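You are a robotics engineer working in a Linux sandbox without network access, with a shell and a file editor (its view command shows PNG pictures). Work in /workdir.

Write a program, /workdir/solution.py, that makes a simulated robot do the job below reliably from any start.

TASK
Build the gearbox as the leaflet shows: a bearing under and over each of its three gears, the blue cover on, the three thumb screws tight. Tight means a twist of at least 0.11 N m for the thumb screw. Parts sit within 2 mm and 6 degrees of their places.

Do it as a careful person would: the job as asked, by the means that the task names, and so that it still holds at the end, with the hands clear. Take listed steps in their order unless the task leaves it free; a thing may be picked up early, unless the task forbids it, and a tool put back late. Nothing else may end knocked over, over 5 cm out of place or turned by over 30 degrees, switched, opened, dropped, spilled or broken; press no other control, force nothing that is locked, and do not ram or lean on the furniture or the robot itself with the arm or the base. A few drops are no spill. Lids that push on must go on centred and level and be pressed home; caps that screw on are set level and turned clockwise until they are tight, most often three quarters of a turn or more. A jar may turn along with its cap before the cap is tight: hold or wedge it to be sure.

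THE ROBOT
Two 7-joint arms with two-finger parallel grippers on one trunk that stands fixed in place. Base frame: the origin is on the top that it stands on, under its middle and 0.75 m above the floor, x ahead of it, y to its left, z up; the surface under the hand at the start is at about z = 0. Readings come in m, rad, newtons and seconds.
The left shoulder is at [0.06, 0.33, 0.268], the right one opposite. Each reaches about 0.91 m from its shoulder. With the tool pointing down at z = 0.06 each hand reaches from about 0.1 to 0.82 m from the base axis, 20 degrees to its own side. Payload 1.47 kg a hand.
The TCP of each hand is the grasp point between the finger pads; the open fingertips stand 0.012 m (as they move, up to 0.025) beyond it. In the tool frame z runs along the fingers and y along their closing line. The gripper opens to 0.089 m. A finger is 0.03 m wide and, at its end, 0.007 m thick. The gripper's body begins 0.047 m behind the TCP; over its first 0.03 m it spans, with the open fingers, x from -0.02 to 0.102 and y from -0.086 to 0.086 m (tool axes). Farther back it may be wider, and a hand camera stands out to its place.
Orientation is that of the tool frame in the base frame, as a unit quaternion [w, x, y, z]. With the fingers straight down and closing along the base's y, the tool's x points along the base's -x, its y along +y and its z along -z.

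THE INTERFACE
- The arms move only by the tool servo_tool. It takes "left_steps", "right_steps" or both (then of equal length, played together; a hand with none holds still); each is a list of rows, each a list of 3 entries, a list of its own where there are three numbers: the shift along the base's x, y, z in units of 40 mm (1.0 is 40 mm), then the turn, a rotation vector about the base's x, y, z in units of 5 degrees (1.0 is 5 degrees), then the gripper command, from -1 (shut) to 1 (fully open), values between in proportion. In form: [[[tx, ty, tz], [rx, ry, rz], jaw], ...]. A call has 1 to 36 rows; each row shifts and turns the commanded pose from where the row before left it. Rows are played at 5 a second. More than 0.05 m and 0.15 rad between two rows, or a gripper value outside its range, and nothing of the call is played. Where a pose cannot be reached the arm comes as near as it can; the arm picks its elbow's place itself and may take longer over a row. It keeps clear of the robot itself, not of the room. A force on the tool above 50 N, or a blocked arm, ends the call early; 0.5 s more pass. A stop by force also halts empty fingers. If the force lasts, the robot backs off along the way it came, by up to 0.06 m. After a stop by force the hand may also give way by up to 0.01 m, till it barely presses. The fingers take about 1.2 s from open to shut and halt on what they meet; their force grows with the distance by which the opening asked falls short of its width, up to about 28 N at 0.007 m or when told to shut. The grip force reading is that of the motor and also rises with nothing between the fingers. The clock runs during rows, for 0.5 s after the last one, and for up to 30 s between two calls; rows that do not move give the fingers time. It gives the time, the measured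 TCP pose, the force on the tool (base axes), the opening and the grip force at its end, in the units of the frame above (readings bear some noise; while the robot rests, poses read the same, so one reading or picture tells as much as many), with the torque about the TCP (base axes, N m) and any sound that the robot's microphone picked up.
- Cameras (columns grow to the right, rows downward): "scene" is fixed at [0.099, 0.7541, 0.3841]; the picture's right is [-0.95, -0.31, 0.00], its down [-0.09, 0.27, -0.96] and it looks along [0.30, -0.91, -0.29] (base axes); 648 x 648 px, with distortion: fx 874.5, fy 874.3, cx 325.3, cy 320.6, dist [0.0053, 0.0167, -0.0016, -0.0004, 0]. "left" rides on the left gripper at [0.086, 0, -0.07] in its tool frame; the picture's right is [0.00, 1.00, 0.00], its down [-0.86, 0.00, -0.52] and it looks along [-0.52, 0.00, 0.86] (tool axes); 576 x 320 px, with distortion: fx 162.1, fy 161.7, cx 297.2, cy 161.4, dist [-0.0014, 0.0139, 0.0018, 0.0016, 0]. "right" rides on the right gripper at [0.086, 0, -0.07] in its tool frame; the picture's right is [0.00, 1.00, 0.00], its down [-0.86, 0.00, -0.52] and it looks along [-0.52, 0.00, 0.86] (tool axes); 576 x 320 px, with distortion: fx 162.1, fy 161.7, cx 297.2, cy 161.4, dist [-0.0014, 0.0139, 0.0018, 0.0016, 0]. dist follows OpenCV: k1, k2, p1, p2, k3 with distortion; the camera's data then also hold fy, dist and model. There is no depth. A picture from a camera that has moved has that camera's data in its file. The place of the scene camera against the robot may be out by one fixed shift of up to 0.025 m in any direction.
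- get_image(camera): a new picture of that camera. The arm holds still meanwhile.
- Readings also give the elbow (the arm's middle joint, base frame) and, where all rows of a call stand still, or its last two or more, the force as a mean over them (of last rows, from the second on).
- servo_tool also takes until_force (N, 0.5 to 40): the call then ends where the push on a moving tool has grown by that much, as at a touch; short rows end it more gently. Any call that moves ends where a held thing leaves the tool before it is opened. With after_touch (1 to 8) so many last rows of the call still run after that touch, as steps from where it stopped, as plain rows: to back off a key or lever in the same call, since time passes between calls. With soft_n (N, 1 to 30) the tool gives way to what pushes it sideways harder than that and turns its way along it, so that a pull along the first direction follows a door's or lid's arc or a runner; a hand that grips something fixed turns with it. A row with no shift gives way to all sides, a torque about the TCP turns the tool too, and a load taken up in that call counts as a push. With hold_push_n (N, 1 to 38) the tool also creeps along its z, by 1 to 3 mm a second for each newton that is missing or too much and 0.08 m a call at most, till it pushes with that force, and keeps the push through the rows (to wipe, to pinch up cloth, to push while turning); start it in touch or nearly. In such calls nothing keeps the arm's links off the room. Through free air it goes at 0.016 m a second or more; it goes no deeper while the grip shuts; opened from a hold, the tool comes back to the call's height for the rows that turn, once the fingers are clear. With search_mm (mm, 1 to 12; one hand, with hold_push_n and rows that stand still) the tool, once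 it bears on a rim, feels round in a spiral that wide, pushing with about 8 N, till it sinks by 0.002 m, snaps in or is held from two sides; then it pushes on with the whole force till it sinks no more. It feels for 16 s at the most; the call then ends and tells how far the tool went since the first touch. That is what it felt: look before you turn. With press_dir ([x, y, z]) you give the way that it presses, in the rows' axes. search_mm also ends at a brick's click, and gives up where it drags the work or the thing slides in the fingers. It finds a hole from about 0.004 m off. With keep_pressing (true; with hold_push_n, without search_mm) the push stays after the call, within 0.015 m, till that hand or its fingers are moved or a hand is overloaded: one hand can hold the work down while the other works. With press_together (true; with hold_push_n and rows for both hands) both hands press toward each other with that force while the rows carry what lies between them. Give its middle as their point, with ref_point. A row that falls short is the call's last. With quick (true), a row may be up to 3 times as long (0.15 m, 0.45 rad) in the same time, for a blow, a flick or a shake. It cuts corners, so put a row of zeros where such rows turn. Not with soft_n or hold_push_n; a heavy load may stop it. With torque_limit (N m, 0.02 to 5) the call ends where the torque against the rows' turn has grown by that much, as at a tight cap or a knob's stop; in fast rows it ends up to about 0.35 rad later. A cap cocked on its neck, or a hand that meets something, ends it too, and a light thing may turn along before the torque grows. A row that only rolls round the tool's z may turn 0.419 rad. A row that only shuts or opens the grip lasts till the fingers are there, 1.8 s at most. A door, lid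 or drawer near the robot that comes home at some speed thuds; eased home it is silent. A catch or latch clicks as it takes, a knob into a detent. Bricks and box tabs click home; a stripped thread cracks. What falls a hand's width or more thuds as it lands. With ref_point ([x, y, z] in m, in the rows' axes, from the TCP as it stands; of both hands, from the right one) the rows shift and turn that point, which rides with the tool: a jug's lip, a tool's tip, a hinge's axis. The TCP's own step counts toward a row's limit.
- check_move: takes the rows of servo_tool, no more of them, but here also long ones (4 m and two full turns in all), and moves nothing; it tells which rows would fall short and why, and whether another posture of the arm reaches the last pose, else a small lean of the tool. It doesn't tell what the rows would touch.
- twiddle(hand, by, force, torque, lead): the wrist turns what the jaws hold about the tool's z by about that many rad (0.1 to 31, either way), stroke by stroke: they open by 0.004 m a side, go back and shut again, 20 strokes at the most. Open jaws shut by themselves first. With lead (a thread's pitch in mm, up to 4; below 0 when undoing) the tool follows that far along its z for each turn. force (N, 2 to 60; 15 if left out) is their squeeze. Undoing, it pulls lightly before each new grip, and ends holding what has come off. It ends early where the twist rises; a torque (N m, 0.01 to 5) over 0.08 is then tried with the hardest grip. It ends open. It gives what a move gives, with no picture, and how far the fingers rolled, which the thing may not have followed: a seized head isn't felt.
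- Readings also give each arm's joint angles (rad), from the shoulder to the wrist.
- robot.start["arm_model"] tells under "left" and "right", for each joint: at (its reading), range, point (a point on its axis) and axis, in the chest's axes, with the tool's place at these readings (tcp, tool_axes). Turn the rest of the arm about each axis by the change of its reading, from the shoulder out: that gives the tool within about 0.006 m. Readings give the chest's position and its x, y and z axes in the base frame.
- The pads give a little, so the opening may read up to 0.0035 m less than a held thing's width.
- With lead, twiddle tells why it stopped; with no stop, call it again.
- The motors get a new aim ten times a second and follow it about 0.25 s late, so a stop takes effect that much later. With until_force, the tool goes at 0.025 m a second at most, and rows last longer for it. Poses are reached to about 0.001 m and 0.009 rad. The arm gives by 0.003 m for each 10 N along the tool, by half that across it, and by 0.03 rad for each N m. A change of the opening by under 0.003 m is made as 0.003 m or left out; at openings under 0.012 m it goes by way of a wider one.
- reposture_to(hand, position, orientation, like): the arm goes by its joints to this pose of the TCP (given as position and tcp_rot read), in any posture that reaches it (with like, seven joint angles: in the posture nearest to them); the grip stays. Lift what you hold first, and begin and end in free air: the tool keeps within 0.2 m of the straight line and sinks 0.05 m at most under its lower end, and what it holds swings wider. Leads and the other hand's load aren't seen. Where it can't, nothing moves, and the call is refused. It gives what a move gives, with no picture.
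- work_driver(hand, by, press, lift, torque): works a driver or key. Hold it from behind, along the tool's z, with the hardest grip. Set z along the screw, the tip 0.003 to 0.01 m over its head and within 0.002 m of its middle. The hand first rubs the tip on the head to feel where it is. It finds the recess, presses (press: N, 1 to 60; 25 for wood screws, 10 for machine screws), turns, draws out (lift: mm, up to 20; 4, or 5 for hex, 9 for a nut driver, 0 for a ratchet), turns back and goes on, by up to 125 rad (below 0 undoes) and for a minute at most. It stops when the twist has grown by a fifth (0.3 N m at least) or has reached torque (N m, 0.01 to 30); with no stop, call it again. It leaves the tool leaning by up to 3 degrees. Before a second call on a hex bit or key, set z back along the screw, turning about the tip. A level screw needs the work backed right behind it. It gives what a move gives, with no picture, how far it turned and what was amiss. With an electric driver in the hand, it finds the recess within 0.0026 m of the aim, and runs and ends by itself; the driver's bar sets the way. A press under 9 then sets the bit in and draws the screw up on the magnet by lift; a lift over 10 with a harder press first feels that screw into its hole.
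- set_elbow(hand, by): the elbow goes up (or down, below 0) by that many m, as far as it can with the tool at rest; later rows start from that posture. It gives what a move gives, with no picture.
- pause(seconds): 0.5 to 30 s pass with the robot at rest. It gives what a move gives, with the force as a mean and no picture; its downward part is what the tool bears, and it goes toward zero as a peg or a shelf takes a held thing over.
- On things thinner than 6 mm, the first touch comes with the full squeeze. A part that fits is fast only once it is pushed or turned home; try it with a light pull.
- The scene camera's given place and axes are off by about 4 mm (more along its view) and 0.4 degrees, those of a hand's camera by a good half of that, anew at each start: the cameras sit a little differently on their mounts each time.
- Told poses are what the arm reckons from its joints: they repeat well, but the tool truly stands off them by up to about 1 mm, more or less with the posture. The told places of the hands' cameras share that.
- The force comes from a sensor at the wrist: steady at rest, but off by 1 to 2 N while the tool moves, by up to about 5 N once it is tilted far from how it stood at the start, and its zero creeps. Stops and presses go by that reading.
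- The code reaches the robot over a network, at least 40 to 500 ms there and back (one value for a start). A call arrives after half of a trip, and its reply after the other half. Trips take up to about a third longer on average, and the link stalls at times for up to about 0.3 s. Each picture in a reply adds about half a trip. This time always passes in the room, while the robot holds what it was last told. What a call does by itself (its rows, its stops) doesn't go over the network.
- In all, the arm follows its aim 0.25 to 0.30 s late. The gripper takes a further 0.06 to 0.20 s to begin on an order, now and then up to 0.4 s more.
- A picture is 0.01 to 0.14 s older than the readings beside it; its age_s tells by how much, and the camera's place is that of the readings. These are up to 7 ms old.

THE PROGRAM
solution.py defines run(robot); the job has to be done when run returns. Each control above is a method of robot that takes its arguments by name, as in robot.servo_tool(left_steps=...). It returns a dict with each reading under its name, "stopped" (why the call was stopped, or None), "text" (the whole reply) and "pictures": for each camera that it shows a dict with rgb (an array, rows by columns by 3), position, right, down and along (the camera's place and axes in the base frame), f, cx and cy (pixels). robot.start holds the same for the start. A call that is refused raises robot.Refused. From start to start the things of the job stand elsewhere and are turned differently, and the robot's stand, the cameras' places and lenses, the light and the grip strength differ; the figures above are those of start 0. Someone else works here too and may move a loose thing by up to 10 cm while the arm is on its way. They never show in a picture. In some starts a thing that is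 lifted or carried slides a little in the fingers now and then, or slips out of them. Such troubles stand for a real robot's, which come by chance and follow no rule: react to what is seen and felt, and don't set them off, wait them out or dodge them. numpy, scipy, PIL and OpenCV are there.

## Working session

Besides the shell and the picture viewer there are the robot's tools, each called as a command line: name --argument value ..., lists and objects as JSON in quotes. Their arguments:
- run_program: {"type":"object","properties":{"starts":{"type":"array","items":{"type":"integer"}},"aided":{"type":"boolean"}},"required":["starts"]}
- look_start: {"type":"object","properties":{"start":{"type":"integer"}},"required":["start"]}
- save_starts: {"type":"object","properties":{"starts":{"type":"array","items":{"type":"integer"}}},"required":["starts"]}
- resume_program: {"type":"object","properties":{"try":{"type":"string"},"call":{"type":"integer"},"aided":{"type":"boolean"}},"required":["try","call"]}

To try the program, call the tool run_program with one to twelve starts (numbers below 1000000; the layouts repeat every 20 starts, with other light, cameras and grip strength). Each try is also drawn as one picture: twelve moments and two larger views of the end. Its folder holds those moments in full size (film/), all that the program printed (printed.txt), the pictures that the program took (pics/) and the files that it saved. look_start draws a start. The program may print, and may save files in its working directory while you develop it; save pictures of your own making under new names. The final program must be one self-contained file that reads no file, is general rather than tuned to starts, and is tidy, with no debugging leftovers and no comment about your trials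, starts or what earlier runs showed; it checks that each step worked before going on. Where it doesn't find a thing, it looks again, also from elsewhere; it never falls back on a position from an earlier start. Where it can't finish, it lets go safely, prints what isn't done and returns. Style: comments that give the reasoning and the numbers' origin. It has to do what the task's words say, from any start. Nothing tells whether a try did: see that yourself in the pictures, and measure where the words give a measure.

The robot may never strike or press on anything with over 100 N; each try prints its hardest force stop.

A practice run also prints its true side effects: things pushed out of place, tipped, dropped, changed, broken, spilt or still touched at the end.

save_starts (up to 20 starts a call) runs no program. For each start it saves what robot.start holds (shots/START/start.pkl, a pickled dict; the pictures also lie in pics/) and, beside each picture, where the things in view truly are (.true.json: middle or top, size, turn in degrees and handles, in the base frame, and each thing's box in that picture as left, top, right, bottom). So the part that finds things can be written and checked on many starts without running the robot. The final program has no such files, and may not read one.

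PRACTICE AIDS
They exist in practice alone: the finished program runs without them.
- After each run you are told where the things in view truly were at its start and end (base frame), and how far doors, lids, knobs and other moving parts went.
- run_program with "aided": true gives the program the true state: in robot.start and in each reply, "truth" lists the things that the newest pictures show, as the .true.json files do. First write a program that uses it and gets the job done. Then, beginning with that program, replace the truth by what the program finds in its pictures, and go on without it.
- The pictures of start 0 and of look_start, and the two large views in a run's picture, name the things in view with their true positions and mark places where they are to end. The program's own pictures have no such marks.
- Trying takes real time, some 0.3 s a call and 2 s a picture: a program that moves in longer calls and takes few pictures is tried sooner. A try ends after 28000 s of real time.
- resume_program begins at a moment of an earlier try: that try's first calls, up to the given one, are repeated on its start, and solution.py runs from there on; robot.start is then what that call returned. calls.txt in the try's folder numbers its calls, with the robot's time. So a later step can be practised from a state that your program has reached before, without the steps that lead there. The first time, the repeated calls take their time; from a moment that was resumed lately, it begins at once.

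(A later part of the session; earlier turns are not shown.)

```bash
cd /workdir && cat src/70_bench.py
```

```text
# ------------------------------------------------------------------------------ the bench

NARROW = 14.0  # an opening at which the fingers hide little of the picture
# Stations from which each camera, 200 mm up, sees a strip 200 by 400 mm: a far lane on the arm's
# own side, and a lane near the robot on the other side, where this arm need not fold up.
SURVEY = ([(380, y, 130, 90) for y in (420, 335, 250, 165, 80, -5)]
          + [(190, y, 130, 90) for y in (40, -40, -120, -200, -280)])
KIT = ([SMALL_BEARING] * 4 + [LARGE_BEARING] * 2 + [SCREW] * 3
       + [IDLER_SHAFT, DIFF_GEAR, TOP_SHAFT, IDLER_GEAR, COVER])


class Bench:
    """The two arms, and what they have seen of the things before them."""

    def __init__(self, robot):
        self.robot = robot
        self.arms = [Arm(robot, "right"), Arm(robot, "left")]
        self.busy = None
        self.housing = Thing(LOWER_HALF, Pose())
        self.loose = []      # the Things that lie about
        self.done = []       # the Steps whose parts are in their places
        self.lost_at = None  # where a part was last missed
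        self.upset = False   # whether there has been a mishap since the built parts were last checked
        self.spent = []      # free places that have been used, not to try the same one over and over
        self.unfound = 0     # how many parts even the widest search has not turned up

    @property
    def built(self):
        return [Thing(step.shape, self.housing.pose @ step.place) for step in self.done]

    def things(self, but=None):
        return [thing for thing in [self.housing] + self.built + self.loose if thing is not but]

    def relief(self, but=None):
        return Relief(self.things(but))

    def use(self, arm):
        """Only one hand is over the board at a time."""
        if self.busy not in (None, arm):
            self.park(self.busy)
        self.busy = arm
        return arm

    def park(self, arm):
        if not any(arm.go_aloft(arm.parking(), self.relief()) for _ in range(3)):
            raise Stuck("the %s arm does not get out of the way" % arm.side)

    def find_board(self):
        """Finds the green rectangle from high above; its far side is the one toward the leaflet."""
        arm, other = self.arms
        other.play(other.sweep(other.pose, other.parking())[1:], NARROW)
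        self.busy = arm
        plane = np.stack(np.broadcast_arrays(np.arange(0, 800, 2.0)[:, None], np.arange(-600, 600, 2.0), MAT), -1)
        green = np.zeros(plane.shape[:2], np.uint8)
        for station in ((370, 0, 300, 180), (300, 120, 320, 180), (440, -120, 320, 180), (400, 0, 400, 120)):
            goal = arm.station(*station)
            arm.play(arm.sweep(arm.pose, goal)[1:] + [goal], NARROW)
            view = arm.snap()
            green |= sample(greenish(view.rgb) * view.free, view.project(plane)) > 0.5
            labels, count = ndimage.label(cv2.morphologyEx(green, cv2.MORPH_OPEN, np.ones((7, 7))))
            if count:
                largest = labels == 1 + np.argmax(np.bincount(labels.ravel())[1:])
                corners = cv2.boxPoints(cv2.minAreaRect(plane[largest][:, :2].astype(np.float32)))
                short, long = sorted((corners[1] - corners[0], corners[2] - corners[1]), key=np.linalg.norm)
                if np.all(abs(np.linalg.norm([short, long], axis=1) - 2 * BOARD_HALF) < 16):
                    board = Pose((*corners.mean(0), 0), turn(Z, bearing_of(short * np.sign(short[0]))))
                    arm.frame = other.frame = board.inverse()
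                    return
        raise Stuck("the parts board was not found")

    def calibrate_camera(self, arm):
        """Finds where the camera sits on the hand by turning the wrist; gives the pictures."""
        for height in (100.0, 120.0, 85.0):
            above, errors, axes, views = np.array([*DIFF_SEAT, height]), [], [], []
            for wrist in (45, 135, 225, 315)[::-arm.sign]:
                arm.error = np.zeros(6)
                arm.reach(Pose(above, upright_hand(arm.azimuth(above) + wrist)), self.relief(), 19.0)
                view = arm.look(rough=True)
                if view.registered:
                    errors.append(arm.pose_in(view).step_from(arm.frame @ arm.told))
                    axes.append(np.kron(np.eye(2), arm.pose.R))
                    views.append(view)
            arm.error = np.zeros(6)
            if len(views) > 2:
                # What turns along with the wrist is the mount's error; the rest is that of the board's place.
                J = np.vstack([np.hstack([np.eye(6), a[:, [0, 1, 3, 4]]]) for a in axes])
                solution = np.linalg.lstsq(J, np.concatenate(errors), rcond=None)[0]
                trace("calibration", solution, abs(J @ solution - np.concatenate(errors)).max())
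                if abs(J @ solution - np.concatenate(errors)).max() < 2:  # no picture is a grid square out
                    common, offset = np.split(solution, [6])
                    arm.mount = Pose().nudged(np.insert(offset, [2, 4], (-common[2], 0))) @ arm.mount
                    arm.frame = (arm.frame @ arm.told).nudged(common * (1, 1, 0, 0, 0, 1)) @ arm.told.inverse()
                    return views
        raise Stuck("the %s camera does not make out the mat's grid" % arm.side)

    def calibrate(self, arm):
        """Calibrates the camera, finds the lower half, and then the fingers' true height by
        touching the rim of its large pocket."""
        views = self.calibrate_camera(self.use(arm))
        self.housing.pose = fit(LOWER_HALF, self.housing.pose, views, (1.5, 1.5, 0), (0, 0, 1.5))
        if agreement(LOWER_HALF, self.housing.pose, views) < RECOGNISED:
            raise Stuck("the lower half is not between its pegs")
        touching = self.housing.pose((*DIFF_SEAT, POCKET_RIM + fingertip(19.0)))
        arm.travel(Pose(touching + Z * 7, upright_hand(90 * arm.sign)), self.relief())
        arm.look()
        arm.settle(Pose(touching + Z * 5, upright_hand(90 * arm.sign)), 0.7)
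        if not arm.feel_down(10):
            raise Stuck("the %s hand did not feel the lower half" % arm.side)
        arm.press_down(3)
        arm.error[2] = arm.height_error = touching[2] - arm.pose.p[2]
        arm.mount = arm.mount.moved(Z * arm.height_error)
        trace("touch", arm.side, arm.height_error, arm.reply[arm.side + "_force"])
        arm.shift(Z * 60, 20.0)

    def missing(self):
        wanted = list(KIT)
        for thing in self.built + self.loose:
            wanted.remove(thing.shape)
        return wanted

    def pictures(self, arm, tools, opening):
        relief = self.relief()
        return [arm.look() for tool in tools if self.use(arm).reach(tool, relief, opening)]

    def survey_views(self, arm, offset=(0, 0, 0, 0)):
        return self.pictures(arm, [arm.station(*np.add(station, offset)) for station in SURVEY], NARROW)

    def prepare(self):
        self.find_board()
        views = []
        for arm in self.arms:
            self.calibrate(arm)
            views += self.survey_views(arm)
        self.take_stock(views)

    def viewpoints(self, arm, point, count, height, spread, opening, relief):
        """The cost of seeing a point from several sides, and the hand's poses for that.  The point
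        is best seen between the open fingers; if need be the hand keeps farther off or higher up."""
        options, chosen, now = [], [], arm.polar(arm.pose)[6]
        for wrist, (ahead, aside, rise, cost) in itertools.product(range(30, 331, 15), (
                (15, 0, 0, 0), (2, 0, 25, 1.5), (-15, 0, 60, 4), (75, 0, 0, 3), (45, 70, 0, 4), (45, -70, 0, 4))):
            yaw = arm.azimuth(point) + wrist
            tool = Pose(point * (1, 1, 0) + turn(Z, yaw) @ (ahead, aside, height + rise), upright_hand(yaw))
            effort = strain(arm, tool)
            if effort < 16 and relief.headroom(tool(np.concatenate(hand_points(round(opening)))), TRAVEL_GAP) > 5:
                options.append((effort + cost + abs(wrist - now) / 100, wrist, tool))
        while options and len(chosen) < count:
            chosen.append(min(options, key=lambda o: o[0]))
            options = [o for o in options if abs(o[1] - chosen[-1][1]) >= spread and o[0] < chosen[0][0] + 12]
        chosen.sort(key=lambda o: o[1])
        if chosen and abs(chosen[0][1] - now) > abs(chosen[-1][1] - now):
            chosen.reverse()
        cost = (sum(o[0] for o in chosen) + 15 * (count - len(chosen))) / count + 1.5 * (arm is not self.busy)
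        return cost, arm, [o[2] for o in chosen]

    def close_views(self, point, count, height=95.0, spread=70.0, opening=70.0):
        relief, views = self.relief(), []
        offers = [self.viewpoints(arm, point, count, height, spread, opening, relief) for arm in self.arms]
        for _, arm, tools in sorted(offers, key=lambda o: o[0]):
            if len(views) < 2:
                views += self.pictures(arm, tools, opening)
        return views

    def review(self, views, but=None):
        """Forgets loose things that these pictures ought to show and do not: they have been moved."""
        for thing in [thing for thing in self.loose if thing is not but]:
            close = [view for view in views if np.linalg.norm(view.pose.p - thing.middle) < 270
                     and view.sees(thing.pose(thing.shape.skin)).mean() > 0.8]
            if len(close) > 1 and agreement(thing.shape, thing.pose, close) < 0.45 * thing.score:
                seen = fit(thing.shape, thing.pose, close, (1, 1, 0), 0)
                trace("review", thing.shape.name, thing.middle, thing.score, agreement(thing.shape, thing.pose, close), agreement(thing.shape, seen, close), len(close))
                if agreement(thing.shape, seen, close) < 0.45 * thing.score:
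                    self.loose.remove(thing)
                    self.lost_at = thing.middle

    def take_stock(self, views, near=None):
        """Adds the missing parts that the pictures show; faint ones, if a closer look bears them out."""
        mistaken = []
        for _ in range(3):
            wanted = self.missing()
            found = recognise(views, wanted, self.things(), mistaken, near)
            trace("stock", near, len(wanted), [v.call for v in views][::max(len(views) - 1, 1)], *[x for t in found if not on_post(t) for x in ("\n     ", t.shape.name, t.middle, t.pose.axis, t.score)])
            self.loose += found
            wrong = [thing for thing in found if thing.score < 0.53 and not self.examine(thing)]
            mistaken += wrong
            if not wrong:
                return

    def look_for(self, shape):
        """Searches round the place where something was lost, and then all over the bench, for
        this shape and for whatever else is missing, since that may lie in the hands' way."""
        def content():
            self.unfound = min(self.unfound, len(self.missing()))
            return len(self.missing()) == self.unfound and any(thing.shape is shape for thing in self.loose)

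        for offset in (None, (0, 0, 0, 0), (35, 40, -15, 25), (-25, -30, 40, -25)):
            if content():
                return
            if offset:
                views = [view for arm in sorted(self.arms, key=lambda arm: arm is not self.busy)
                         for view in self.survey_views(arm, offset)]
            elif self.lost_at is not None:
                views = self.close_views(self.lost_at, 6, 125.0, 45.0, NARROW)
            else:
                continue
            self.review(views)
            self.take_stock(views, None if offset else self.lost_at)
        self.unfound = len(self.missing())
        if not content():
            raise Stuck("no %s is to be found" % shape.name)

    def examine(self, thing):
        """Measures a loose thing from close by, or forgets it; gives whether it is there."""
        views = self.close_views(thing.middle, 3, max(80.0, thing.middle[2] + 55))
        self.review(views, thing)
        seen = Thing(thing.shape, thing.pose, 0.0)
        if on_post(thing):
            seen.pose = fit(thing.shape, thing.pose, views, (0.7, 0.7, 0), 0)
            seen.score = agreement(thing.shape, seen.pose, views)
        views, relief = among(views, self.things(thing)), self.relief(thing)
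        if seen.score < CLEAR_BEARING:
            seen = refine(thing.shape, thing.pose, views, relief)
        # A chance likeness does not come back in new pictures; another pose has to do better.
        unmoved = np.linalg.norm(seen.middle - thing.middle) < 2.5
        there = seen.score > (FAINT if unmoved else RECOGNISED)
        if seen.score < 0.6 and thing.shape is not COVER and views:
            other = locate(thing.shape, thing.middle, ANY_TURN, views, relief, 14)
            if other.score > max(RECOGNISED, seen.score + 0.05 * there):
                seen, there = other, True
        trace("examined", thing.shape.name, seen.middle, seen.pose.axis, seen.score, there, "moved", np.linalg.norm(seen.middle - thing.middle), [v.call for v in views])
        if there:
            thing.pose, thing.score = seen.pose, seen.score
        else:
            self.loose.remove(thing)
        return there

    def find(self, shape):
        """A loose part of this shape, freshly measured.  One that has fallen comes first."""
        examined = []
        for _ in range(8):
            self.look_for(shape)
            thing = min((thing for thing in self.loose if thing.shape is shape),
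                        key=lambda thing: np.linalg.norm(thing.middle) + 500 * on_post(thing))
            if thing in examined:
                return thing
            if self.examine(thing):
                examined.append(thing)
            else:
                self.lost_at = thing.middle
        raise Stuck("the %s is never where it was seen" % shape.name)


def on_post(thing):
    return thing.shape in (SMALL_BEARING, LARGE_BEARING) and any(
        np.linalg.norm(thing.pose.p - (*post, POST_TOP)) < 2 for post in SMALL_POSTS + LARGE_POSTS)
```

```bash
cd /workdir && cat src/80_handling.py
```

```text
# ------------------------------------------------------------------------------- handling

class Plan:
    """One arm's way to take a thing, seen at `pose`, and to bring it to its goal."""

    def __init__(self, arm, grip, pose, opening, pick, place):
        self.arm, self.grip, self.pose, self.opening, self.pick, self.place = arm, grip, pose, opening, pick, place


def hover(tool, opening, top):
    """The pose backed off from `tool` until the fingers are above the height `top`."""
    lowest = tool(hand_points(round(opening))[0])[:, 2].min()
    return tool.moved(approach(tool) * max(top - lowest, 0) / approach(tool)[2])


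def picks_for(grip, shape, pose, relief):
    """Where the hand can take a part with this grip: cost, opening and pose of the hand."""
    for spin in (0,) if shape is COVER else level_spin(pose) + np.arange(0, 360, 15):
        tool = grip.tool(pose, spin)
        lean, roll = angle_between(tool.axis, -Z), abs(angle_between(tool.R[:, 1], Z) - 90)
        for gap in (5.0, 2.5) if lean < 72 and roll < 35 else ():
            room = hand_room(tool, grip.opening(gap), relief)
            if room:
                yield 4 - 2 * room + 2 * (gap < 5) + (lean / 40) ** 2 + (roll / 12) ** 2, grip.opening(gap), tool
                break


def ways_to_move(bench, thing, families, placings, relief):
    """Plans, with their costs, that take `thing` with a grip out of one of the families and bring
    it to one of the hand poses that placings(grip) offers."""
    shape = thing.shape
    poses = [thing.pose] + [thing.pose @ Pose(2 * shape.middle, HAND_DOWN)] * shape.reversible
    for pose, family in itertools.product(poses, families):
        for grip in family:
            picks = list(picks_for(grip, shape, pose, relief))
            places = list(placings(grip)) if picks else []
            for arm in bench.arms if places else ():
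                ends = [(cost + strain(arm, tool), arm.polar(tool)[6], tool) for cost, tool in places]
                for cost, opening, pick in picks:
                    cost += grip.cost + strain(arm, pick) + (arm is not bench.busy)
                    cost += 4 * sum(abs(np.sum(pick.R * other.R)) > 2.7 for other in thing.failed)
                    wrist = arm.polar(pick)[6]
                    ranked = sorted(((cost + c + abs(w - wrist) / 150, tool) for c, w, tool in ends), key=lambda o: o[0])
                    yield from ((c, Plan(arm, grip, pose, opening, pick, tool)) for c, tool in ranked[:6:2])
            if places:
                break


def plan_move(bench, thing, families, placings):
    """The easiest of those ways that an arm can follow; None if there is none."""
    relief, top, failed = bench.relief(thing), thing.pose(thing.shape.skin)[:, 2].max(), []
    options = sorted(ways_to_move(bench, thing, families, placings, relief), key=lambda o: o[0])

    for cost, plan in options:
        arm, before = plan.arm, [other for other in failed if other.arm is plan.arm]
        if cost > OUT_OF_REACH or len(before) == 30 or any(
                np.sum(other.pick.R * plan.pick.R) > 2.85 and np.sum(other.place.R * plan.place.R) > 2.7 for other in before):
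            continue
        above, load = hover(plan.pick, plan.opening, top + 8), Thing(thing.shape, plan.pick.inverse() @ plan.pose)
        way = [above] + straight(above, plan.pick) + arm.route(plan.pick, plan.place, relief, plan.opening, load)
        if arm.suits(way, relief) and bench.use(arm).stage(way, relief, plan.opening):
            trace("plan", thing.shape.name, plan.arm.side, cost, len(failed), "pick", lean_and_yaw(plan.pick.R), "place", lean_and_yaw(plan.place.R), plan.opening, plan.grip.width, plan.grip.held(plan.grip.at))
            return plan
        failed.append(plan)
    trace("no plan", thing.shape.name, len(options), len(failed))
    return None


def centred(shape, grip, pose):
    """What a part's pose in the hand becomes as the pads close on it and square it up."""
    if shape is COVER or grip.endwise:  # the pads lie on flat faces
        normal = pose.R[:, 2 * grip.endwise]
        square = swing(normal, Y * np.sign(normal[1]))
    else:
        square = swing(pose.axis, pose.axis * (1, 0, 1))
    return Pose(pose(grip.at) * (1, 0, 1), square @ pose.R) @ Pose(-grip.at)


def take(bench, thing, plan):
    """Picks a thing up; it is then the arm's load."""
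    arm, shape = plan.arm, thing.shape
    above = hover(plan.pick, plan.opening, thing.pose(shape.skin)[:, 2].max() + 8)
    thing.failed.append(plan.pick)  # unless it is gone from here by the end
    if not arm.travel(above, bench.relief(), plan.opening):
        raise Setback("the hand did not get to the %s" % shape.name)
    views = [arm.look()]
    if not on_post(thing):
        views = among(views, bench.things(thing))
    still = fit(shape, thing.pose, views, (1, 1, 0), 0)
    trace("take", shape.name, still.p - thing.pose.p, agreement(shape, still, views), thing.score, views[0].registered)
    if agreement(shape, still, views) < 0.4 * thing.score or np.linalg.norm(still.p - thing.pose.p) > 2.5:
        raise Setback("the %s has moved" % shape.name)
    arm.settle(above, 0.7)
    way = plan.pick.p - above.p
    if arm.play(straight(arm.pose, plan.pick.moved(-unit(way) * 2), 2.5), until_force=5):
        arm.shift(above.p - arm.pose.p)
        raise Setback("the fingers met something beside the %s" % shape.name)
    arm.settle(plan.pick, 0.4)
    arm.set_opening(0)
    trace("gripped", arm.opening, arm.pose.step_from(plan.pick)[:3], arm.reply[arm.side + "_force"])
    if not -2.5 < arm.opening - plan.grip.width < 2.5:
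        arm.set_opening(max(plan.opening, arm.opening + 4))
        arm.shift(-way)
        raise Setback("the fingers did not close on the %s as they should" % shape.name)
    bench.loose.remove(thing)
    arm.load = Thing(shape, centred(shape, plan.grip, arm.pose.inverse() @ plan.pose))
    arm.grip, arm.gripped = plan.grip, arm.opening
    arm.shift(Z * 12, 3.0)


def measure_load(arm, view):
    """Sees whether the part has slid down in the fingers.  Too little of a screw shows to tell."""
    shape, tool = arm.load.shape, arm.pose_in(view)
    expected = tool @ arm.load.pose
    slid = fit(shape, expected, [view], (0.4, 0.1, 2.5), (0.1, 2.0, 0.1), tool.R)
    trace("load", shape.name, arm.opening, np.array([agreement(shape, pose, [view]) for pose in (expected, slid)]), ((tool.inverse() @ slid @ Pose(arm.grip.at)).step_from(arm.load.pose @ Pose(arm.grip.at)) * (1, 1, 1, 57, 57, 57))[[0, 2, 4]], view.registered)
    LOG['notes'].append(dict(k='load', call=view.call, shape=shape.name, tool=_P(tool), load=_P(arm.load.pose), at=arm.grip.at))
    if shape is not SCREW and agreement(shape, slid, [view]) > max(0.35, agreement(shape, expected, [view]) + 0.09):
        arm.load.pose = tool.inverse() @ slid


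def let_go(arm, top):
    """Opens the fingers a little and draws them up clear of the height `top`."""
    arm.set_opening(arm.grip.opening(2.5))
    arm.load = None
    arm.shift(hover(arm.pose, arm.opening, top + 10).p - arm.pose.p, 5.0)


def free_spots(relief, near, count, spent=()):
    """The nearest few places on the mat that have 36 mm of room all round, away from the spent ones."""
    cells = np.array(list(itertools.product(range(-100, 101, 20), range(-220, 221, 20), [MAT])))
    around = np.concatenate([on_circle(np.arange(0, 360, 10)) * r for r in (0, 8, 16, 24, 32)])
    found = []
    for cell in sorted(cells[relief.headroom(cells[:, None] + around, 4) > -0.5], key=lambda c: np.linalg.norm(c - near)):
        if all(np.linalg.norm(cell - other) > 90 for other in found) and all(np.linalg.norm(cell - other) > 35 for other in spent):
            found.append(cell)
    return found[:count]


def release_tilts(thing):
    """How far from upright a part may be let go, and still end up fit to be taken."""
    if thing.shape is SCREW:
        return 90, 105  # its head is the heavy end: it lies, or stands on that
    if thing.shape is TOP_SHAFT and thing.tilt > 120:
        return 50, 75, 100  # upside down, it is turned over in two goes
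    return (0,) if thing.shape in (IDLER_SHAFT, TOP_SHAFT, COVER) else (0, 20, 40, 55)


def resting_places(thing, tilts, held, opening, spots, relief, outlook):
    """Hand poses, with their costs, at which a part held like this just touches a spot at one of the tilts.
    outlook(spot, heading) is the cost of going on from there; a part that stands has no heading."""
    endwise = abs(held.axis[1]) > 0.7
    if endwise:  # it is let go lying, or, if it is a disc, tipped so that it falls flat
        tilts = (50,) if thing.shape.length < 15 else (90,)
    for tilt, sign in itertools.product(tilts, (1, -1)):
        R = (turn(X, sign * (90 - tilt)) if endwise else turn(Y, sign * tilt) @ swing(HAND_DOWN @ held.axis, Z)) @ HAND_DOWN
        middle, skin = held(thing.shape.middle) @ R.T, held(thing.shape.skin) @ R.T
        tool = Pose(-np.r_[middle[:2], skin[:, 2].min()], R)
        lean, lowest = angle_between(tool.axis, -Z), tool(np.concatenate(hand_points(round(opening))))[:, 2].min()
        if lean < 72 and (tilt or sign > 0):
            for spot, yaw in itertools.product([s for s in spots if s[2] + lowest > MAT + 1], range(0, 360, 30)):
                place = Pose(spot, turn(Z, yaw)) @ tool
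                if hand_room(place, opening, relief):
                    heading = round(bearing_of(place.R @ held.axis) / 30) * 30 if tilt > 60 else None
                    yield (abs(tilt - tilts[0]) / 12 + (lean / 40) ** 2 + np.linalg.norm(spot - thing.middle) / 150
                           + outlook(tuple(spot), heading), place)


def set_down(bench, arm, place, by_feel=16):
    """Puts the load down, the last mm by feel; it is then a loose thing again."""
    if not arm.travel(place.moved(Z * by_feel), bench.relief()):
        raise Setback("the hand did not get to a free place")
    arm.look()
    arm.settle(place.moved(Z * by_feel), 0.7)
    if not arm.feel_down(by_feel - 3, 3.0, 2.0):  # the fingers themselves keep off the mat
        arm.feel_down(min(16, arm.pose(hand_points(round(arm.opening))[0])[:, 2].min() - MAT - 0.7), 2.5)
    thing = Thing(arm.load.shape, arm.pose @ arm.load.pose)
    let_go(arm, thing.pose(thing.shape.skin)[:, 2].max())
    bench.loose.append(thing)


def lay_aside(bench, arm):
    """Gets rid of a load that could not be put in, so that it can be taken afresh.  It may hang
    lower than is thought, by as much as the longest part."""
    relief, thing = bench.relief(), Thing(arm.load.shape, arm.pose @ arm.load.pose)
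    spots = free_spots(relief, thing.middle, 3)
    tilts = (*release_tilts(thing), angle_between(thing.pose.axis, Z))
    places = resting_places(thing, tilts, arm.load.pose, arm.grip.opening(2.5), spots, relief, lambda *_: 0)
    ranked = sorted(places, key=lambda o: o[0] + strain(arm, o[1]) + np.linalg.norm(o[1].step_from(arm.pose)[3:]))
    for _, place in ranked[:12]:
        if arm.can_follow(arm.route(arm.pose, place, relief, arm.opening, arm.load), relief):
            return set_down(bench, arm, place, TOP_SHAFT.length)
    raise Stuck("there is no place to put the %s down" % thing.shape.name)


def rearrange(bench, thing, families, placings):
    """Brings a part that lies badly to a free place, the right way up or nearer to it, and so that
    it is then easy to bring to one of the placings.  Gives whether the hands could get at it."""
    shape, relief = thing.shape, bench.relief(thing)
    spots = free_spots(relief, thing.middle, 5, bench.spent[-4:])

    @functools.lru_cache(None)
    def outlook(spot, heading):
        lying = max(rest for rest in shape.rests if rest < 120)
        R = np.eye(3) if heading is None else turn(Z, heading) @ turn(Y, lying)
        pose = Pose(spot - Z * ((shape.skin - shape.middle) @ R[2]).min(), R) @ Pose(-shape.middle)
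        ways = ways_to_move(bench, Thing(shape, pose), families, placings, relief)
        return 0.7 * min([15] + [cost for cost, _ in ways])

    for tilts in (release_tilts(thing), [angle_between(thing.pose.axis, Z)]):  # if need be, just as it lies
        plan = plan_move(bench, thing, families + any_grips(shape), lambda grip: resting_places(
            thing, tilts, grip.held, grip.opening(2.5), spots, relief, outlook))
        if plan:
            take(bench, thing, plan)
            bench.spent.append(min(spots, key=lambda spot: np.linalg.norm(spot - plan.place.p)))
            set_down(bench, plan.arm, plan.place)
            return True
    return False


def make_room(bench, thing):
    """Clears away a part that lies close by one that the hands cannot get at; gives whether it could."""
    return any(not bench.examine(other) or rearrange(bench, other, [], None)
               for other in sorted(bench.loose, key=lambda other: np.linalg.norm(other.middle - thing.middle))
               if other is not thing and np.linalg.norm(other.middle - thing.middle) < (100 if other.shape is COVER else 50))


def drag_clear(bench, thing):
    """Draws a part that cannot be gripped toward open ground, under the shut fingertips."""
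    relief, skin, options = bench.relief(thing), thing.pose(thing.shape.skin), []
    top = skin[skin[:, 2] > skin[:, 2].max() - 1].mean(0) + Z * fingertip(0)
    for heading in range(0, 360, 30):
        way = on_circle(heading) * 25
        # How deep it would run into something on the way, and how crowded it is at the end.
        cost = sum(weight * np.clip(-relief.headroom(skin[:, None] + way * part, margin), 0, 10).mean()
                   for weight, part, margin in ((6, 0.3, 0), (3, 0.6, 0), (2, 1, 12)))
        cost += 6 * sum(abs(wrap(heading - earlier)) < 50 for earlier in thing.dragged)
        for yaw, aside in itertools.product(range(0, 360, 30), (0, -11, 11)):
            tool = Pose(top + on_circle(yaw) * aside, upright_hand(yaw))
            if all(hand_room(tool.moved(way * part), 0, relief) for part in (0, 0.5, 1)):
                options += [(cost + abs(aside) / 5 + strain(arm, tool), arm, tool, heading) for arm in bench.arms]
    for cost, arm, tool, heading in sorted(options, key=lambda o: o[0])[:6]:
        if cost < OUT_OF_REACH and bench.use(arm).reach(tool.moved(Z * 12), bench.relief(), 0):
            trace("drag", thing.shape.name, arm.side, cost, tool.p, lean_and_yaw(tool.R), heading)
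            thing.dragged.append(heading)
            arm.look()
            arm.settle(tool.moved(Z * 6), 0.7)
            if arm.feel_down(9, 2.5):
                arm.press_down(3, along=on_circle(heading) * 25)
            arm.shift(Z * 25)
            raise Setback("the %s had to be dragged" % thing.shape.name)
    raise Setback("the hands cannot get at the %s" % thing.shape.name)


def plan_or_prepare(bench, thing, families, placings):
    """A plan to bring a part to one of the placings.  If there is none as it lies, the part, or
    what is in the way, is moved instead.  The tilt of a part that leans on something is too
    uncertain to go by, so that is always laid level first."""
    plan = thing.rests_level() and plan_move(bench, thing, families, placings)
    if not (plan or rearrange(bench, thing, families, placings) or make_room(bench, thing)):
        drag_clear(bench, thing)
    return plan


# A lying shaft is taken at its upper end with a corner of the pads, so that the hand leans one way
# as it picks the shaft up and the other way as it stands it down.
UPENDING = {IDLER_SHAFT: [[Grip(9.6, Z * 19, 2.2, 12, -60)]],
            TOP_SHAFT: [[Grip(6.4, Z * 36.5, 5.5, -10, 30)], [Grip(6.4, Z * 36.5, 2.5, -12.5, 45)]]}


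def stand_up(bench, shaft):
    relief = bench.relief(shaft)
    if shaft.shape is IDLER_SHAFT:  # it is shorter than the pads are wide, so it needs a pedestal
        tops = np.array([(*sleeve, SLEEVE_TOP) for sleeve in SLEEVES])
        spots = tops[relief.headroom(tops[:, None], 4) > -0.5]
    else:
        spots = free_spots(relief, shaft.middle, 6)
    placings = functools.lru_cache(None)(lambda grip: list(
        resting_places(shaft, (0,), grip.held, grip.opening(2.5), spots, relief, lambda *_: 0)))
    plan = plan_or_prepare(bench, shaft, UPENDING[shaft.shape], placings)
    if plan:
        take(bench, shaft, plan)
        set_down(bench, plan.arm, plan.place)


def feel_home(arm, goal, engaged, slack):
    """Lowers the load onto its seat, the hand to `goal`; they first meet `engaged` mm higher.
    Gives whether it got to within `slack` mm of there."""
    def short():
        return arm.pose.p[2] - goal.p[2]

    def show(tag):
        trace("  feel", tag, arm.pose.p - goal.p, arm.reply[arm.side + "_force"], arm.opening)

    arm.settle(goal.moved(Z * short()), 0.5)
    if not arm.feel_down(short() - engaged - 2.5, pace=2.5):
        arm.settle(goal.moved(Z * (engaged + 2.5)), 0.3)
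    show("start")
    for force, options in ((0, {}), (5, {}), (8, {"search_mm": 3}), (8, {"search_mm": 4})):
        if force:
            arm.press_down(force, **options)
            show((force, options))
        if short() > 0.7:
            arm.feel_down(short() + 1)
            show("down")
        if short() < (slack if force else 1.0):
            return True
    return False


def probe_home(arm, goal, engaged, slack):
    """The same for a screw, which would swivel between the pads' corners if it were pressed.
    If it has swivelled or slid already, its tip is off to either side of the closing line."""
    across = unit(np.cross(goal.R[:, 1], Z))
    for off in (0, 1, -1, 2, -2, 3, -3):
        arm.settle(Pose((*arm.pose.p[:2], goal.p[2] + engaged + 3), goal.R), 1.0)
        arm.settle(goal.moved(across * off + Z * (engaged + 3)), 0.3)
        arm.feel_down(engaged + 2.5, 2.5)  # no farther, or a finger's corner may rest on the cover
        trace("  feel probe", off, arm.pose.p - goal.p, arm.reply[arm.side + "_force"], arm.opening)
        if arm.pose.p[2] - goal.p[2] < slack:
            return True
    return False
```

```bash
cd /workdir && cat src/90_job.py
```

```text
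# -------------------------------------------------------------------------------- the job

class Step:
    """A part, its place in the lower half, and how to put it there.

    The part is let go `drop` above its place, or at worst `slack` higher; it first meets its seat
    `engaged` higher.  `spins` are the ways round that the hand may stand.
    """

    def __init__(self, what, shape, place, grips, engaged, slack=2.5, drop=0.0, spins=(90, -90), in_pocket=False):
        self.what, self.shape, self.place, self.release = what, shape, Pose(place), Pose(place + Z * drop)
        self.engaged, self.slack, self.spins, self.in_pocket = engaged, slack, spins, in_pocket
        self.families = [[grip] for grip in grips]

    def rests_on(self, other):
        in_line = np.allclose(self.place.p[:2], other.place.p[:2]) or COVER in (self.shape, other.shape)
        return in_line and ALL_STEPS.index(other) < ALL_STEPS.index(self)


def by_top(width, top, depth, aside=0.0):
    return [Grip(width, Z * top, depth, aside)]


GEARS, UPPER = FLOOR + 7, FLOOR + 17   # bearings are 7 mm high, gears 10 mm
SCREW_LOOSE, SCREW_HOME = 26.0, 21.5   # a screw's tip on the thread's start, and screwed home
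PITCH, TIGHT = 0.7, 0.11               # an M4 thread; the twist in N m that the task asks for
# A lying screw is taken by the head with a corner of the pads, and the hand then swings by 90 degrees.
SCREW_GRIPS = [Grip(16, Z * 31, 4, -10 * np.sign(pitch), pitch) for pitch in (-70, -60, -45, -30, 30, 45, 60, 70)]
# The pads need 4 mm of a bearing, so they land on the pocket's rim 1 mm before it is home.
IN_POCKET = dict(engaged=3, slack=1.8, drop=1, in_pocket=True)
STEPS = [
    Step("the top shaft's lower bearing", SMALL_BEARING, (*TOP_SEAT, FLOOR), by_top(19, 7, 4, -6), spins=(-90,), **IN_POCKET),
    Step("the idler's lower bearing", SMALL_BEARING, (*IDLER_SEAT, FLOOR), by_top(19, 7, 4), **IN_POCKET),
    Step("the differential's lower bearing", LARGE_BEARING, (*DIFF_SEAT, FLOOR), by_top(24, 7, 4), **IN_POCKET),
    Step("the idler shaft", IDLER_SHAFT, (*IDLER_SEAT, FLOOR), by_top(9.6, 24, 12), 7),
    Step("the differential gear", DIFF_GEAR, (*DIFF_SEAT, FLOOR), by_top(14.6, 33, 13), 7),
    Step("the top shaft", TOP_SHAFT, (*TOP_SEAT, FLOOR), by_top(9.6, 29, 9.5), 7),
    Step("the idler gear", IDLER_GEAR, (*IDLER_SEAT, GEARS), by_top(27, 10, 5.5), 17),
    Step("the idler's upper bearing", SMALL_BEARING, (*IDLER_SEAT, UPPER), by_top(19, 7, 5), 7),
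    Step("the top shaft's upper bearing", SMALL_BEARING, (*TOP_SEAT, UPPER), by_top(19, 7, 5), 27),
    Step("the differential's upper bearing", LARGE_BEARING, (*DIFF_SEAT, UPPER), by_top(24, 7, 5), 16),
    Step("the cover", COVER, (0, 0, WALL_RIM), sum(any_grips(COVER), []), 20, slack=1.5, spins=(0,)),
]
# With 9 mm of it in the cover's hole, a screw is guided well enough to drop onto its thread.
SCREW_STEPS = [Step("thumb screw %d" % number, SCREW, (*boss, SCREW_LOOSE), SCREW_GRIPS, 9, slack=4,
                    drop=WALL_RIM + COVER_TOP - 9 - SCREW_LOOSE, spins=range(0, 360, 15))
               for number, boss in enumerate(BOSSES, 1)]
ALL_STEPS = STEPS + SCREW_STEPS
# Scores between those of a part in its seat and those of the empty seat.
SHOWS = {SMALL_BEARING: 0.56, LARGE_BEARING: 0.56, IDLER_SHAFT: 0.35, IDLER_GEAR: 0.35, DIFF_GEAR: 0.6,
         TOP_SHAFT: 0.45, COVER: 0.5, SCREW: 0.42}


def follow_housing(bench, view, carried=()):
    """The lower half has about 1 mm of play between its pegs, so it is measured anew each time."""
    if any(step.shape is COVER for step in bench.done):
        shape, height, hiding = COVER, WALL_RIM, [thing for thing in bench.built if thing.shape is SCREW]
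    else:
        shape, height, hiding = LOWER_HALF, 0, bench.built
    views = without([view], blocks_of([*hiding, *carried]))
    seen = fit(shape, bench.housing.pose.moved(Z * height), views, (0.6, 0.6, 0), (0, 0, 0.6))
    trace("housing", seen.p, bearing_of(seen.R[:, 0]), agreement(shape, seen, views), view.registered)
    if agreement(shape, seen, views) > 0.3:
        bench.housing.pose = seen.moved(-Z * height)


def seatings(bench, step, grip, relief):
    """The hand's poses, with their costs, in which it can bring a part to its seat."""
    for spin in step.spins:
        tool = grip.tool(bench.housing.pose @ step.release, spin)
        room = hand_room(tool, grip.opening(2.5), relief) if step.shape is SCREW else 2
        if room:
            yield 4 - 2 * room + (angle_between(tool.axis, -Z) / 40) ** 2, tool


def put_in(bench, step, plan):
    """Carries the load to its seat, lowers it onto that and lets go."""
    arm, shape = plan.arm, step.shape
    if not arm.travel(plan.place.moved(Z * (step.engaged + 16)), bench.relief()):
        raise Setback("the hand did not get to the housing")
    view = arm.look()
    measure_load(arm, view)
    follow_housing(bench, view, [Thing(shape, arm.pose @ arm.load.pose)])
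    seat = bench.housing.pose @ step.release
    if shape is not COVER:  # a round part need only be upright
        held = plan.place @ arm.load.pose
        seat = Pose(seat.p, swing(held.axis, Z) @ held.R)
    goal = seat @ arm.load.pose.inverse()
    if angle_between(goal.axis, plan.place.axis) > 12:
        raise Setback("the %s has turned in the fingers" % shape.name)
    top = seat(shape.skin)[:, 2].max()
    try:
        home = (probe_home if shape is SCREW else feel_home)(arm, goal, step.engaged, step.slack)
    except Setback:  # it has left the pads, and they may have closed on a shaft: that has to stay
        let_go(arm, top + step.engaged)
        raise
    if not home:
        arm.shift(goal.p + Z * (step.engaged + 10) - arm.pose.p, 3.0)
        raise Setback("%s does not go in" % step.what)
    let_go(arm, top + step.slack)


def pressed_home(bench, step):
    """A bearing that is cocked looks much like one that is home.  The fingertips press on both
    sides of its bore, which levels it, and feel how high it stands."""
    arm, top = bench.busy, bench.housing.pose(step.place(Z * step.shape.length))
    opening = max(NARROW, 2 * step.shape.bore + 3)
    tool = min((Pose(top + Z * fingertip(opening), upright_hand(yaw)) for yaw in (90, -90)),
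               key=lambda tool: strain(arm, tool) + abs(arm.polar(tool)[6] - arm.polar(arm.pose)[6]) / 30)
    if not arm.reach(tool.moved(Z * 22), bench.relief(), opening):
        raise Setback("the hand did not get to %s" % step.what)
    if not step.in_pocket:  # the fingers go down on both sides of a shaft
        arm.look()
        arm.settle(tool.moved(Z * 22), 0.5)
    if not arm.feel_down(17, pace=2.5):
        arm.feel_down(8)
    arm.press_down(8)
    gap = arm.pose.p[2] - tool.p[2]
    trace("pressed", gap, arm.reply[arm.side + "_force"])
    arm.shift(Z * 25)
    return abs(gap) < 1.2


def seen_in_place(bench, step):
    """Whether pictures show the part in its seat, within the task's limits and a little for the measuring."""
    place, views = bench.housing.pose @ step.place, []
    for count, height in ((2, 95.0), (3, 80.0)):
        views += behind(bench.close_views(place(step.shape.middle), count, height), bench.things())
        seen = fit(step.shape, place, views, 0.5, 1)
        off = np.linalg.norm(seen(step.shape.middle) - place(step.shape.middle))
        trace("seated", step.shape.name, seen(step.shape.middle) - place(step.shape.middle), agreement(step.shape, seen, views))
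        if off < 2.5 and angle_between(seen.axis, Z) < 8 and agreement(step.shape, seen, views) > SHOWS[step.shape]:
            return True
    return False


def check_open_seats(bench):
    """A part that has gone astray may have fallen right in."""
    for step in ALL_STEPS:
        middle = bench.housing.pose(step.place(step.shape.middle))
        there = [thing for thing in bench.loose if thing.shape is step.shape and np.linalg.norm(thing.middle - middle) < 8]
        ready = step not in bench.done and all(other in bench.done for other in ALL_STEPS if step.rests_on(other))
        if ready and (there or step.shape in bench.missing()):
            bench.loose = [thing for thing in bench.loose if thing not in there]
            if seen_in_place(bench, step) and (step.shape not in (SMALL_BEARING, LARGE_BEARING) or pressed_home(bench, step)):
                bench.done.append(step)
            else:
                bench.loose += there


def check_built_parts(bench):
    """Takes back the uppermost steps if their parts have been knocked out of place; gives whether all is well."""
    count = len(bench.done)
    for step in reversed(ALL_STEPS):
        if step in bench.done and not any(other.rests_on(step) for other in bench.done) and not seen_in_place(bench, step):
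            print("Out of place again:", step.what)
            bench.done.remove(step)
            bench.lost_at = bench.housing.pose(step.place.p)
    return len(bench.done) == count


def recover(bench, step):
    """Finds out how things stand after a mishap.  Stray parts come first, since they may hide built ones."""
    if bench.busy.load:
        lay_aside(bench, bench.busy)
    check_open_seats(bench)
    if step not in bench.done:
        bench.look_for(step.shape)
    bench.upset = not check_built_parts(bench)


def advance(bench, step):
    """Brings a step's part one move nearer to its place."""
    thing = bench.find(step.shape)
    trace("found", step.what, thing.middle, thing.pose.axis, thing.score)
    if step.shape in UPENDING and thing.tilt > 35:
        stand_up(bench, thing)
        return
    relief = bench.relief(thing)
    placings = functools.lru_cache(None)(lambda grip: list(seatings(bench, step, grip, relief)))
    plan = plan_or_prepare(bench, thing, step.families, placings)
    if plan:
        take(bench, thing, plan)
        put_in(bench, step, plan)
        # The touch tells that a part went all the way in; pictures tell that it has stayed there.
        if step.in_pocket and not pressed_home(bench, step) or not seen_in_place(bench, step):
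            raise Setback("%s has not stayed in its place" % step.what)
        bench.done.append(step)


def assemble(bench):
    """Always works on the leaflet's first step that is not done."""
    tries = dict.fromkeys(ALL_STEPS, 0)
    while len(bench.done) < len(ALL_STEPS):
        step = next(step for step in ALL_STEPS if step not in bench.done)
        tries[step] += 1
        if tries[step] > 25:
            raise Stuck("%s could not be put in" % step.what)
        try:
            (recover if bench.upset else advance)(bench, step)
        except Setback as setback:
            print("Trying again:", setback)
            trace("SETBACK", setback, bench.busy.pose.p)
            bench.upset, bench.lost_at = True, bench.busy.pose.p


# The pads reach 6 mm down a head that is home, and over the whole of one that is still loose.
HEAD_GRIP = Grip(16, Z * (SCREW_HOME + SCREW.length), 6)


def on_head(bench, arm, step):
    """The hand's pose on a screw, with the wrist in the middle of its range."""
    axis = bench.housing.pose(step.place.p * (1, 1, 0))
    return Pose(HEAD_GRIP.tool(Pose(axis)).p, upright_hand(arm.azimuth(axis) + 200))


def go_over_head(bench, arm, step, opening):
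    if not arm.reach(on_head(bench, arm, step).moved(Z * 18), bench.relief(), opening):
        raise Setback("the hand did not get to %s" % step.what)
    follow_housing(bench, arm.look())
    arm.settle(on_head(bench, arm, step).moved(Z * 13), 0.4)


def straddle(bench, arm, step):
    go_over_head(bench, arm, step, HEAD_GRIP.opening(4.5))
    if arm.feel_down(13, pace=1.5):
        raise Setback("the fingers met something beside %s" % step.what)
    arm.settle(on_head(bench, arm, step), 0.4)


def try_twist(arm):
    """Turns the head clockwise with the hardest grip, and gives the twist that it held.

    The pads slip at little more than the twist asked for, and get their best hold as they ride
    over a corner of the knurl, every 22 degrees.  The highest reading may be noise, so the
    second highest counts.
    """
    zero, twists = arm.twist, [0.0]
    arm.set_opening(0)
    for count in range(1, 31):
        arm.play([Pose(arm.pose.p, turn(Z, -3) @ arm.pose.R)])
        twists = sorted(twists + [arm.twist - zero])
        if twists[-2] > TIGHT + 0.035 or (count > 2 and twists[-1] < 0.035):
            break
    trace("twist", zero, count, np.array(twists[-6:]), arm.opening, arm.reply[arm.side + "_grip_force"], arm.reply[arm.side + "_force"])
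    arm.set_opening(HEAD_GRIP.opening(4.5))
    return twists[-2]


def head_gap(bench, arm, step):
    """By how much a screw stands higher than home, felt with the shut fingertips."""
    go_over_head(bench, arm, step, HEAD_GRIP.opening(4.5))
    arm.set_opening(0)
    arm.feel_down(12, 2.5)
    gap = arm.pose.p[2] - fingertip(0) - HEAD_GRIP.at[2]
    trace("gap", gap, arm.reply[arm.side + "_force"])
    arm.shift(Z * 12)
    return gap


def tighten(bench, step):
    arm = bench.use(min(bench.arms, key=lambda arm: strain(arm, on_head(bench, arm, step)) + (arm is not bench.busy)))
    # It takes two or three goes to run a screw down.  A good margin over the noise of the reading
    # is tried for first, though the pads do not always hold that much.
    for margin in [0.025] * 6 + [0.005] * 4:
        try:
            straddle(bench, arm, step)
            if try_twist(arm) < TIGHT + margin:
                arm.read(arm.robot.twiddle(hand=arm.side, by=31.0, torque=TIGHT, lead=PITCH))
            elif head_gap(bench, arm, step) < 1.5:
                return
            else:  # it has jammed on the way down: back off by a turn
                straddle(bench, arm, step)
                arm.read(arm.robot.twiddle(hand=arm.side, by=-6.3, force=28, lead=-PITCH))
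        except Setback as setback:
            print("Trying again:", setback)
            trace("SETBACK", setback, bench.busy.pose.p)
    raise Stuck("%s does not come tight" % step.what)


def square_up(bench):
    """Tightening turns the gearbox by up to 3 degrees against its pegs.  The pads turn it back as
    they close on the flats of the cover's handle."""
    arm, step = bench.busy, STEPS[-1]
    grip = min(sum(step.families, []), key=lambda grip: strain(arm, grip.tool(step.place)))
    tool = grip.tool(step.place)
    if arm.reach(tool.moved(Z * 25), bench.relief(), grip.opening(5)):
        follow_housing(bench, arm.look())
        aside = Y * bench.housing.pose.p[1]
        arm.settle(tool.moved(aside + Z * 16), 0.4)
        if not arm.feel_down(13, pace=1.5):
            arm.settle(tool.moved(aside + Z * 3), 0.3)
            arm.set_opening(0)
            arm.settle(tool.moved(Z * 3), 0.3)
            arm.set_opening(grip.opening(5))
        arm.shift(Z * 25)
        follow_housing(bench, arm.look())


def clear_hands(bench):
    """Puts down whatever is still held, and takes the hand away from the board."""
    arm = bench.busy
    try:
        if arm.load:
            lay_aside(bench, arm)
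    except (Setback, Stuck):
        if arm.load:
            arm.feel_down(arm.pose.p[2], 2.5, 3.0)
    arm.load = None
    arm.set_opening(max(arm.opening + 5, NARROW))
    arm.go_aloft(arm.parking(), bench.relief())


def run(robot):
    bench, tight = Bench(robot), []
    try:
        bench.prepare()
        assemble(bench)
        for step in SCREW_STEPS:
            tighten(bench, step)
            tight.append(step)
        square_up(bench)
        print("The gearbox is built, and its three screws are tight.")
    except (Stuck, robot.Refused) as trouble:
        print("Giving up:", trouble)
        print("Not in place:", ", ".join(step.what for step in ALL_STEPS if step not in bench.done) or "nothing")
        print("Not tight:", ", ".join(step.what for step in SCREW_STEPS if step not in tight))
    clear_hands(bench)
```

```bash
cd /workdir && grep -n "thumb screw" runs/030_start228/trace.txt | head -40; sed -n '/checkpoint 11/,/checkpoint 12/p' runs/030_start228/trace.txt | cut -c1-220; cat calls.py; ls exp
```

```text
12:      thumb screw [-17.89 255.54  24.  ] [ 0.9  -0.43  0.  ] 0.57 
13:      thumb screw [101.35 -72.62  24.  ] [0.95 0.31 0.  ] 0.57 
14:      thumb screw [-62.    65.35  24.  ] [-0.9   0.44  0.  ] 0.51
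15:#160 t216 examined thumb screw [-61.45  65.82  24.  ] [-0.93  0.37  0.  ] 0.46 True moved 0.71 [154, 157, 160]
158:#734 t1017 examined thumb screw [-61.63  65.94  24.  ] [-0.92  0.39  0.  ] 0.48 True moved 0.21 [728, 731, 734]
159:#734 t1017 found thumb screw 1 [-61.63  65.94  24.  ] [-0.92  0.39  0.  ] 0.48
160:#734 t1017 no plan thumb screw 6 1
161:#750 t1046 plan thumb screw right 4.24 0 pick [0. 0.]/-23 place [0. 0.]/-120 14.0 4 [ 0.    0.   19.01]
162:#752 t1048 take thumb screw [-0.88  0.61  0.  ] 0.57 0.48 True
164:#776 t1086 examined thumb screw [-41.84 101.36  24.  ] [0.47 0.88 0.  ] 0.62 True moved 2.22 [770, 773, 776]
165:#776 t1086 found thumb screw 1 [-41.84 101.36  24.  ] [0.47 0.88 0.  ] 0.62
166:#792 t1109 plan thumb screw left 3.95 0 pick [-40.  21.]/62 place [ 23. -39.]/30 26.0 16 [-10.     0.    20.95]
167:#794 t1112 take thumb screw [-0.2  -0.36  0.  ] 0.53 0.62 True
169:#802 t1126 load thumb screw 15.9 [0.55 0.5 ] [-0.04  0.66  0.01] True
173:#828 t1161 seated thumb screw [0.41 0.19 0.27] 0.06
174:#837 t1173 seated thumb screw [-0.06  0.92  0.33] 0.06
175:#837 t1173 SETBACK thumb screw 1 has not stayed in its place [-14.25  63.5   80.56]
176:#843 t1179 seated thumb screw [ 0.14 -0.19 -0.06] 0.12
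177:#852 t1191 seated thumb screw [-0.1   0.87  0.11] 0.1
178:#858 t1198 seated thumb screw [-0.89  0.42  0.42] 0.12
179:#867 t1212 seated thumb screw [-0.88  0.35  0.18] 0.05
180:#873 t1218 seated thumb screw [ 0.16  0.34 -0.11] -0.05
181:#882 t1232 seated thumb screw [1.06 0.02 0.09] 0.0
183:      thumb screw [-121.74   21.96   24.  ] [0.92 0.39 0.  ] 0.48
184:#913 t1276 examined thumb screw [-122.32   22.41   24.  ] [0.92 0.38 0.  ] 0.53 True moved 0.74 [907, 910, 913]
186:#928 t1295 examined thumb screw [-122.31   22.39   24.  ] [0.92 0.39 0.  ] 0.54 True moved 0.03 [922, 925, 928]
187:#928 t1295 found thumb screw 1 [-122.31   22.39   24.  ] [0.92 0.39 0.  ] 0.54
188:#933 t1303 plan thumb screw left 7.64 0 pick [-18.  41.]/23 place [ 23. -39.]/30 21.0 16 [-10.     0.    20.95]
189:#935 t1306 take thumb screw [-0.2  -0.08  0.  ] 0.52 0.54 True
191:#942 t1319 load thumb screw 15.7 [0.65 0.61] [-0.06  0.77 -0.22] True
194:#961 t1345 seated thumb screw [ 0.26  0.34 -0.28] 0.61
196:#970 t1358 examined thumb screw [101.97 -72.41  24.  ] [0.95 0.31 0.  ] 0.62 True moved 0.66 [964, 967, 970]
197:#970 t1358 found thumb screw 2 [101.97 -72.41  24.  ] [0.95 0.31 0.  ] 0.62
198:#978 t1368 plan thumb screw left 8.44 0 pick [-9. 29.]/18 place [  1. -60.]/1 26.0 16 [-10.     0.    20.95]
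199:#980 t1370 take thumb screw [0.16 0.29 0.  ] 0.46 0.62 True
201:#986 t1383 load thumb screw 15.7 [0.55 0.59] [0.07 0.96 0.24] True
205:#1011 t1417 seated thumb screw [0.35 0.41 1.33] 0.82
207:#1024 t1433 examined thumb screw [-17.93 255.54  24.  ] [ 0.92 -0.4   0.  ] 0.53 True moved 0.04 [1018, 1021, 1024]
208:#1024 t1433 found thumb screw 3 [-17.93 255.54  24.  ] [ 0.92 -0.4   0.  ] 0.53
209:#1024 t1433 no plan thumb screw 6 2
#725 t1004 === checkpoint 11
#734 t1017 examined thumb screw [-61.63  65.94  24.  ] [-0.92  0.39  0.  ] 0.48 True moved 0.21 [728, 731, 734]
#734 t1017 found thumb screw 1 [-61.63  65.94  24.  ] [-0.92  0.39  0.  ] 0.48
#734 t1017 no plan thumb screw 6 1
#750 t1046 plan thumb screw right 4.24 0 pick [0. 0.]/-23 place [0. 0.]/-120 14.0 4 [ 0.    0.   19.01]
#752 t1048 take thumb screw [-0.88  0.61  0.  ] 0.57 0.48 True
#760 t1060 gripped 4.3 [ 0.28  0.43 -0.55] [0.3, 0.1, 0.0]
#776 t1086 examined thumb screw [-41.84 101.36  24.  ] [0.47 0.88 0.  ] 0.62 True moved 2.22 [770, 773, 776]
#776 t1086 found thumb screw 1 [-41.84 101.36  24.  ] [0.47 0.88 0.  ] 0.62
#792 t1109 plan thumb screw left 3.95 0 pick [-40.  21.]/62 place [ 23. -39.]/30 26.0 16 [-10.     0.    20.95]
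#794 t1112 take thumb screw [-0.2  -0.36  0.  ] 0.53 0.62 True
#799 t1120 gripped 15.9 [-0.08 -0.2   0.57] [1.5, 0.2, -0.1]
#802 t1126 load thumb screw 15.9 [0.55 0.5 ] [-0.04  0.66  0.01] True
#802 t1126 housing [ 0.42  0.57 29.  ] 0.09 0.7 True
#808 t1134   feel probe 0 [0.75 0.44 7.53] [0.5, -0.6, 0.3] 15.9
#815 t1144   feel probe 1 [1.15 0.44 0.33] [0.3, -0.4, 0.2] 15.9
#828 t1161 seated thumb screw [0.41 0.19 0.27] 0.06
#837 t1173 seated thumb screw [-0.06  0.92  0.33] 0.06
#837 t1173 SETBACK thumb screw 1 has not stayed in its place [-14.25  63.5   80.56]
#843 t1179 seated thumb screw [ 0.14 -0.19 -0.06] 0.12
#852 t1191 seated thumb screw [-0.1   0.87  0.11] 0.1
#858 t1198 seated thumb screw [-0.89  0.42  0.42] 0.12
#867 t1212 seated thumb screw [-0.88  0.35  0.18] 0.05
#873 t1218 seated thumb screw [ 0.16  0.34 -0.11] -0.05
#882 t1232 seated thumb screw [1.06 0.02 0.09] 0.0
#904 t1254 stock [-14.25  63.5   80.56] 1 [885, 904] 
      thumb screw [-121.74   21.96   24.  ] [0.92 0.39 0.  ] 0.48
#913 t1276 examined thumb screw [-122.32   22.41   24.  ] [0.92 0.38 0.  ] 0.53 True moved 0.74 [907, 910, 913]
#919 t1284 seated cover [-0.16 -0.95  0.37] 0.77
#928 t1295 examined thumb screw [-122.31   22.39   24.  ] [0.92 0.39 0.  ] 0.54 True moved 0.03 [922, 925, 928]
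#928 t1295 found thumb screw 1 [-122.31   22.39   24.  ] [0.92 0.39 0.  ] 0.54
#933 t1303 plan thumb screw left 7.64 0 pick [-18.  41.]/23 place [ 23. -39.]/30 21.0 16 [-10.     0.    20.95]
#935 t1306 take thumb screw [-0.2  -0.08  0.  ] 0.52 0.54 True
#939 t1313 gripped 15.7 [ 0.44 -0.06  0.07] [-0.6, -0.2, 1.1]
#942 t1319 load thumb screw 15.7 [0.65 0.61] [-0.06  0.77 -0.22] True
#942 t1319 housing [ 0.32 -0.36 29.  ] 0.61 0.69 True
#948 t1329   feel probe 0 [-0.17 -0.05  0.33] [0.4, -0.7, 0.3] 15.7
#961 t1345 seated thumb screw [ 0.26  0.34 -0.28] 0.61
#961 t1345 === checkpoint 12
import pickle,sys,numpy as np
r,a,b=sys.argv[1],int(sys.argv[2]),int(sys.argv[3])
for c in pickle.load(open(f'/workdir/runs/{r}/log.pkl','rb'))['calls']:
    if a<=c['n']<=b:
        o,kw=c['out'],c['kw']
        s='left' if 'left_steps' in kw or kw.get('hand')=='left' else 'right'
        rows=kw.get(s+'_steps',[])
        print(c['n'],c['name'],s,len(rows),(np.sum([x[0] for x in rows],0)*40).round(1) if rows else '',round(rows[-1][2],2) if rows else '',{k:v for k,v in kw.items() if 'steps' not in k and k!='press_dir'},'->',
          c['text'][:300] if c['text'] else (o['time'],o[s+'_position'],o[s+'_force'],o[s+'_gripper_width'],o[s+'_joint angles'] if len(sys.argv)>4 else '',str(o['stopped'])[:30]))
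both.py
coll.py
drop.py
drop2.py
ik.py
loose.py
parts.py
sq.py
survey.py
twid.py
```

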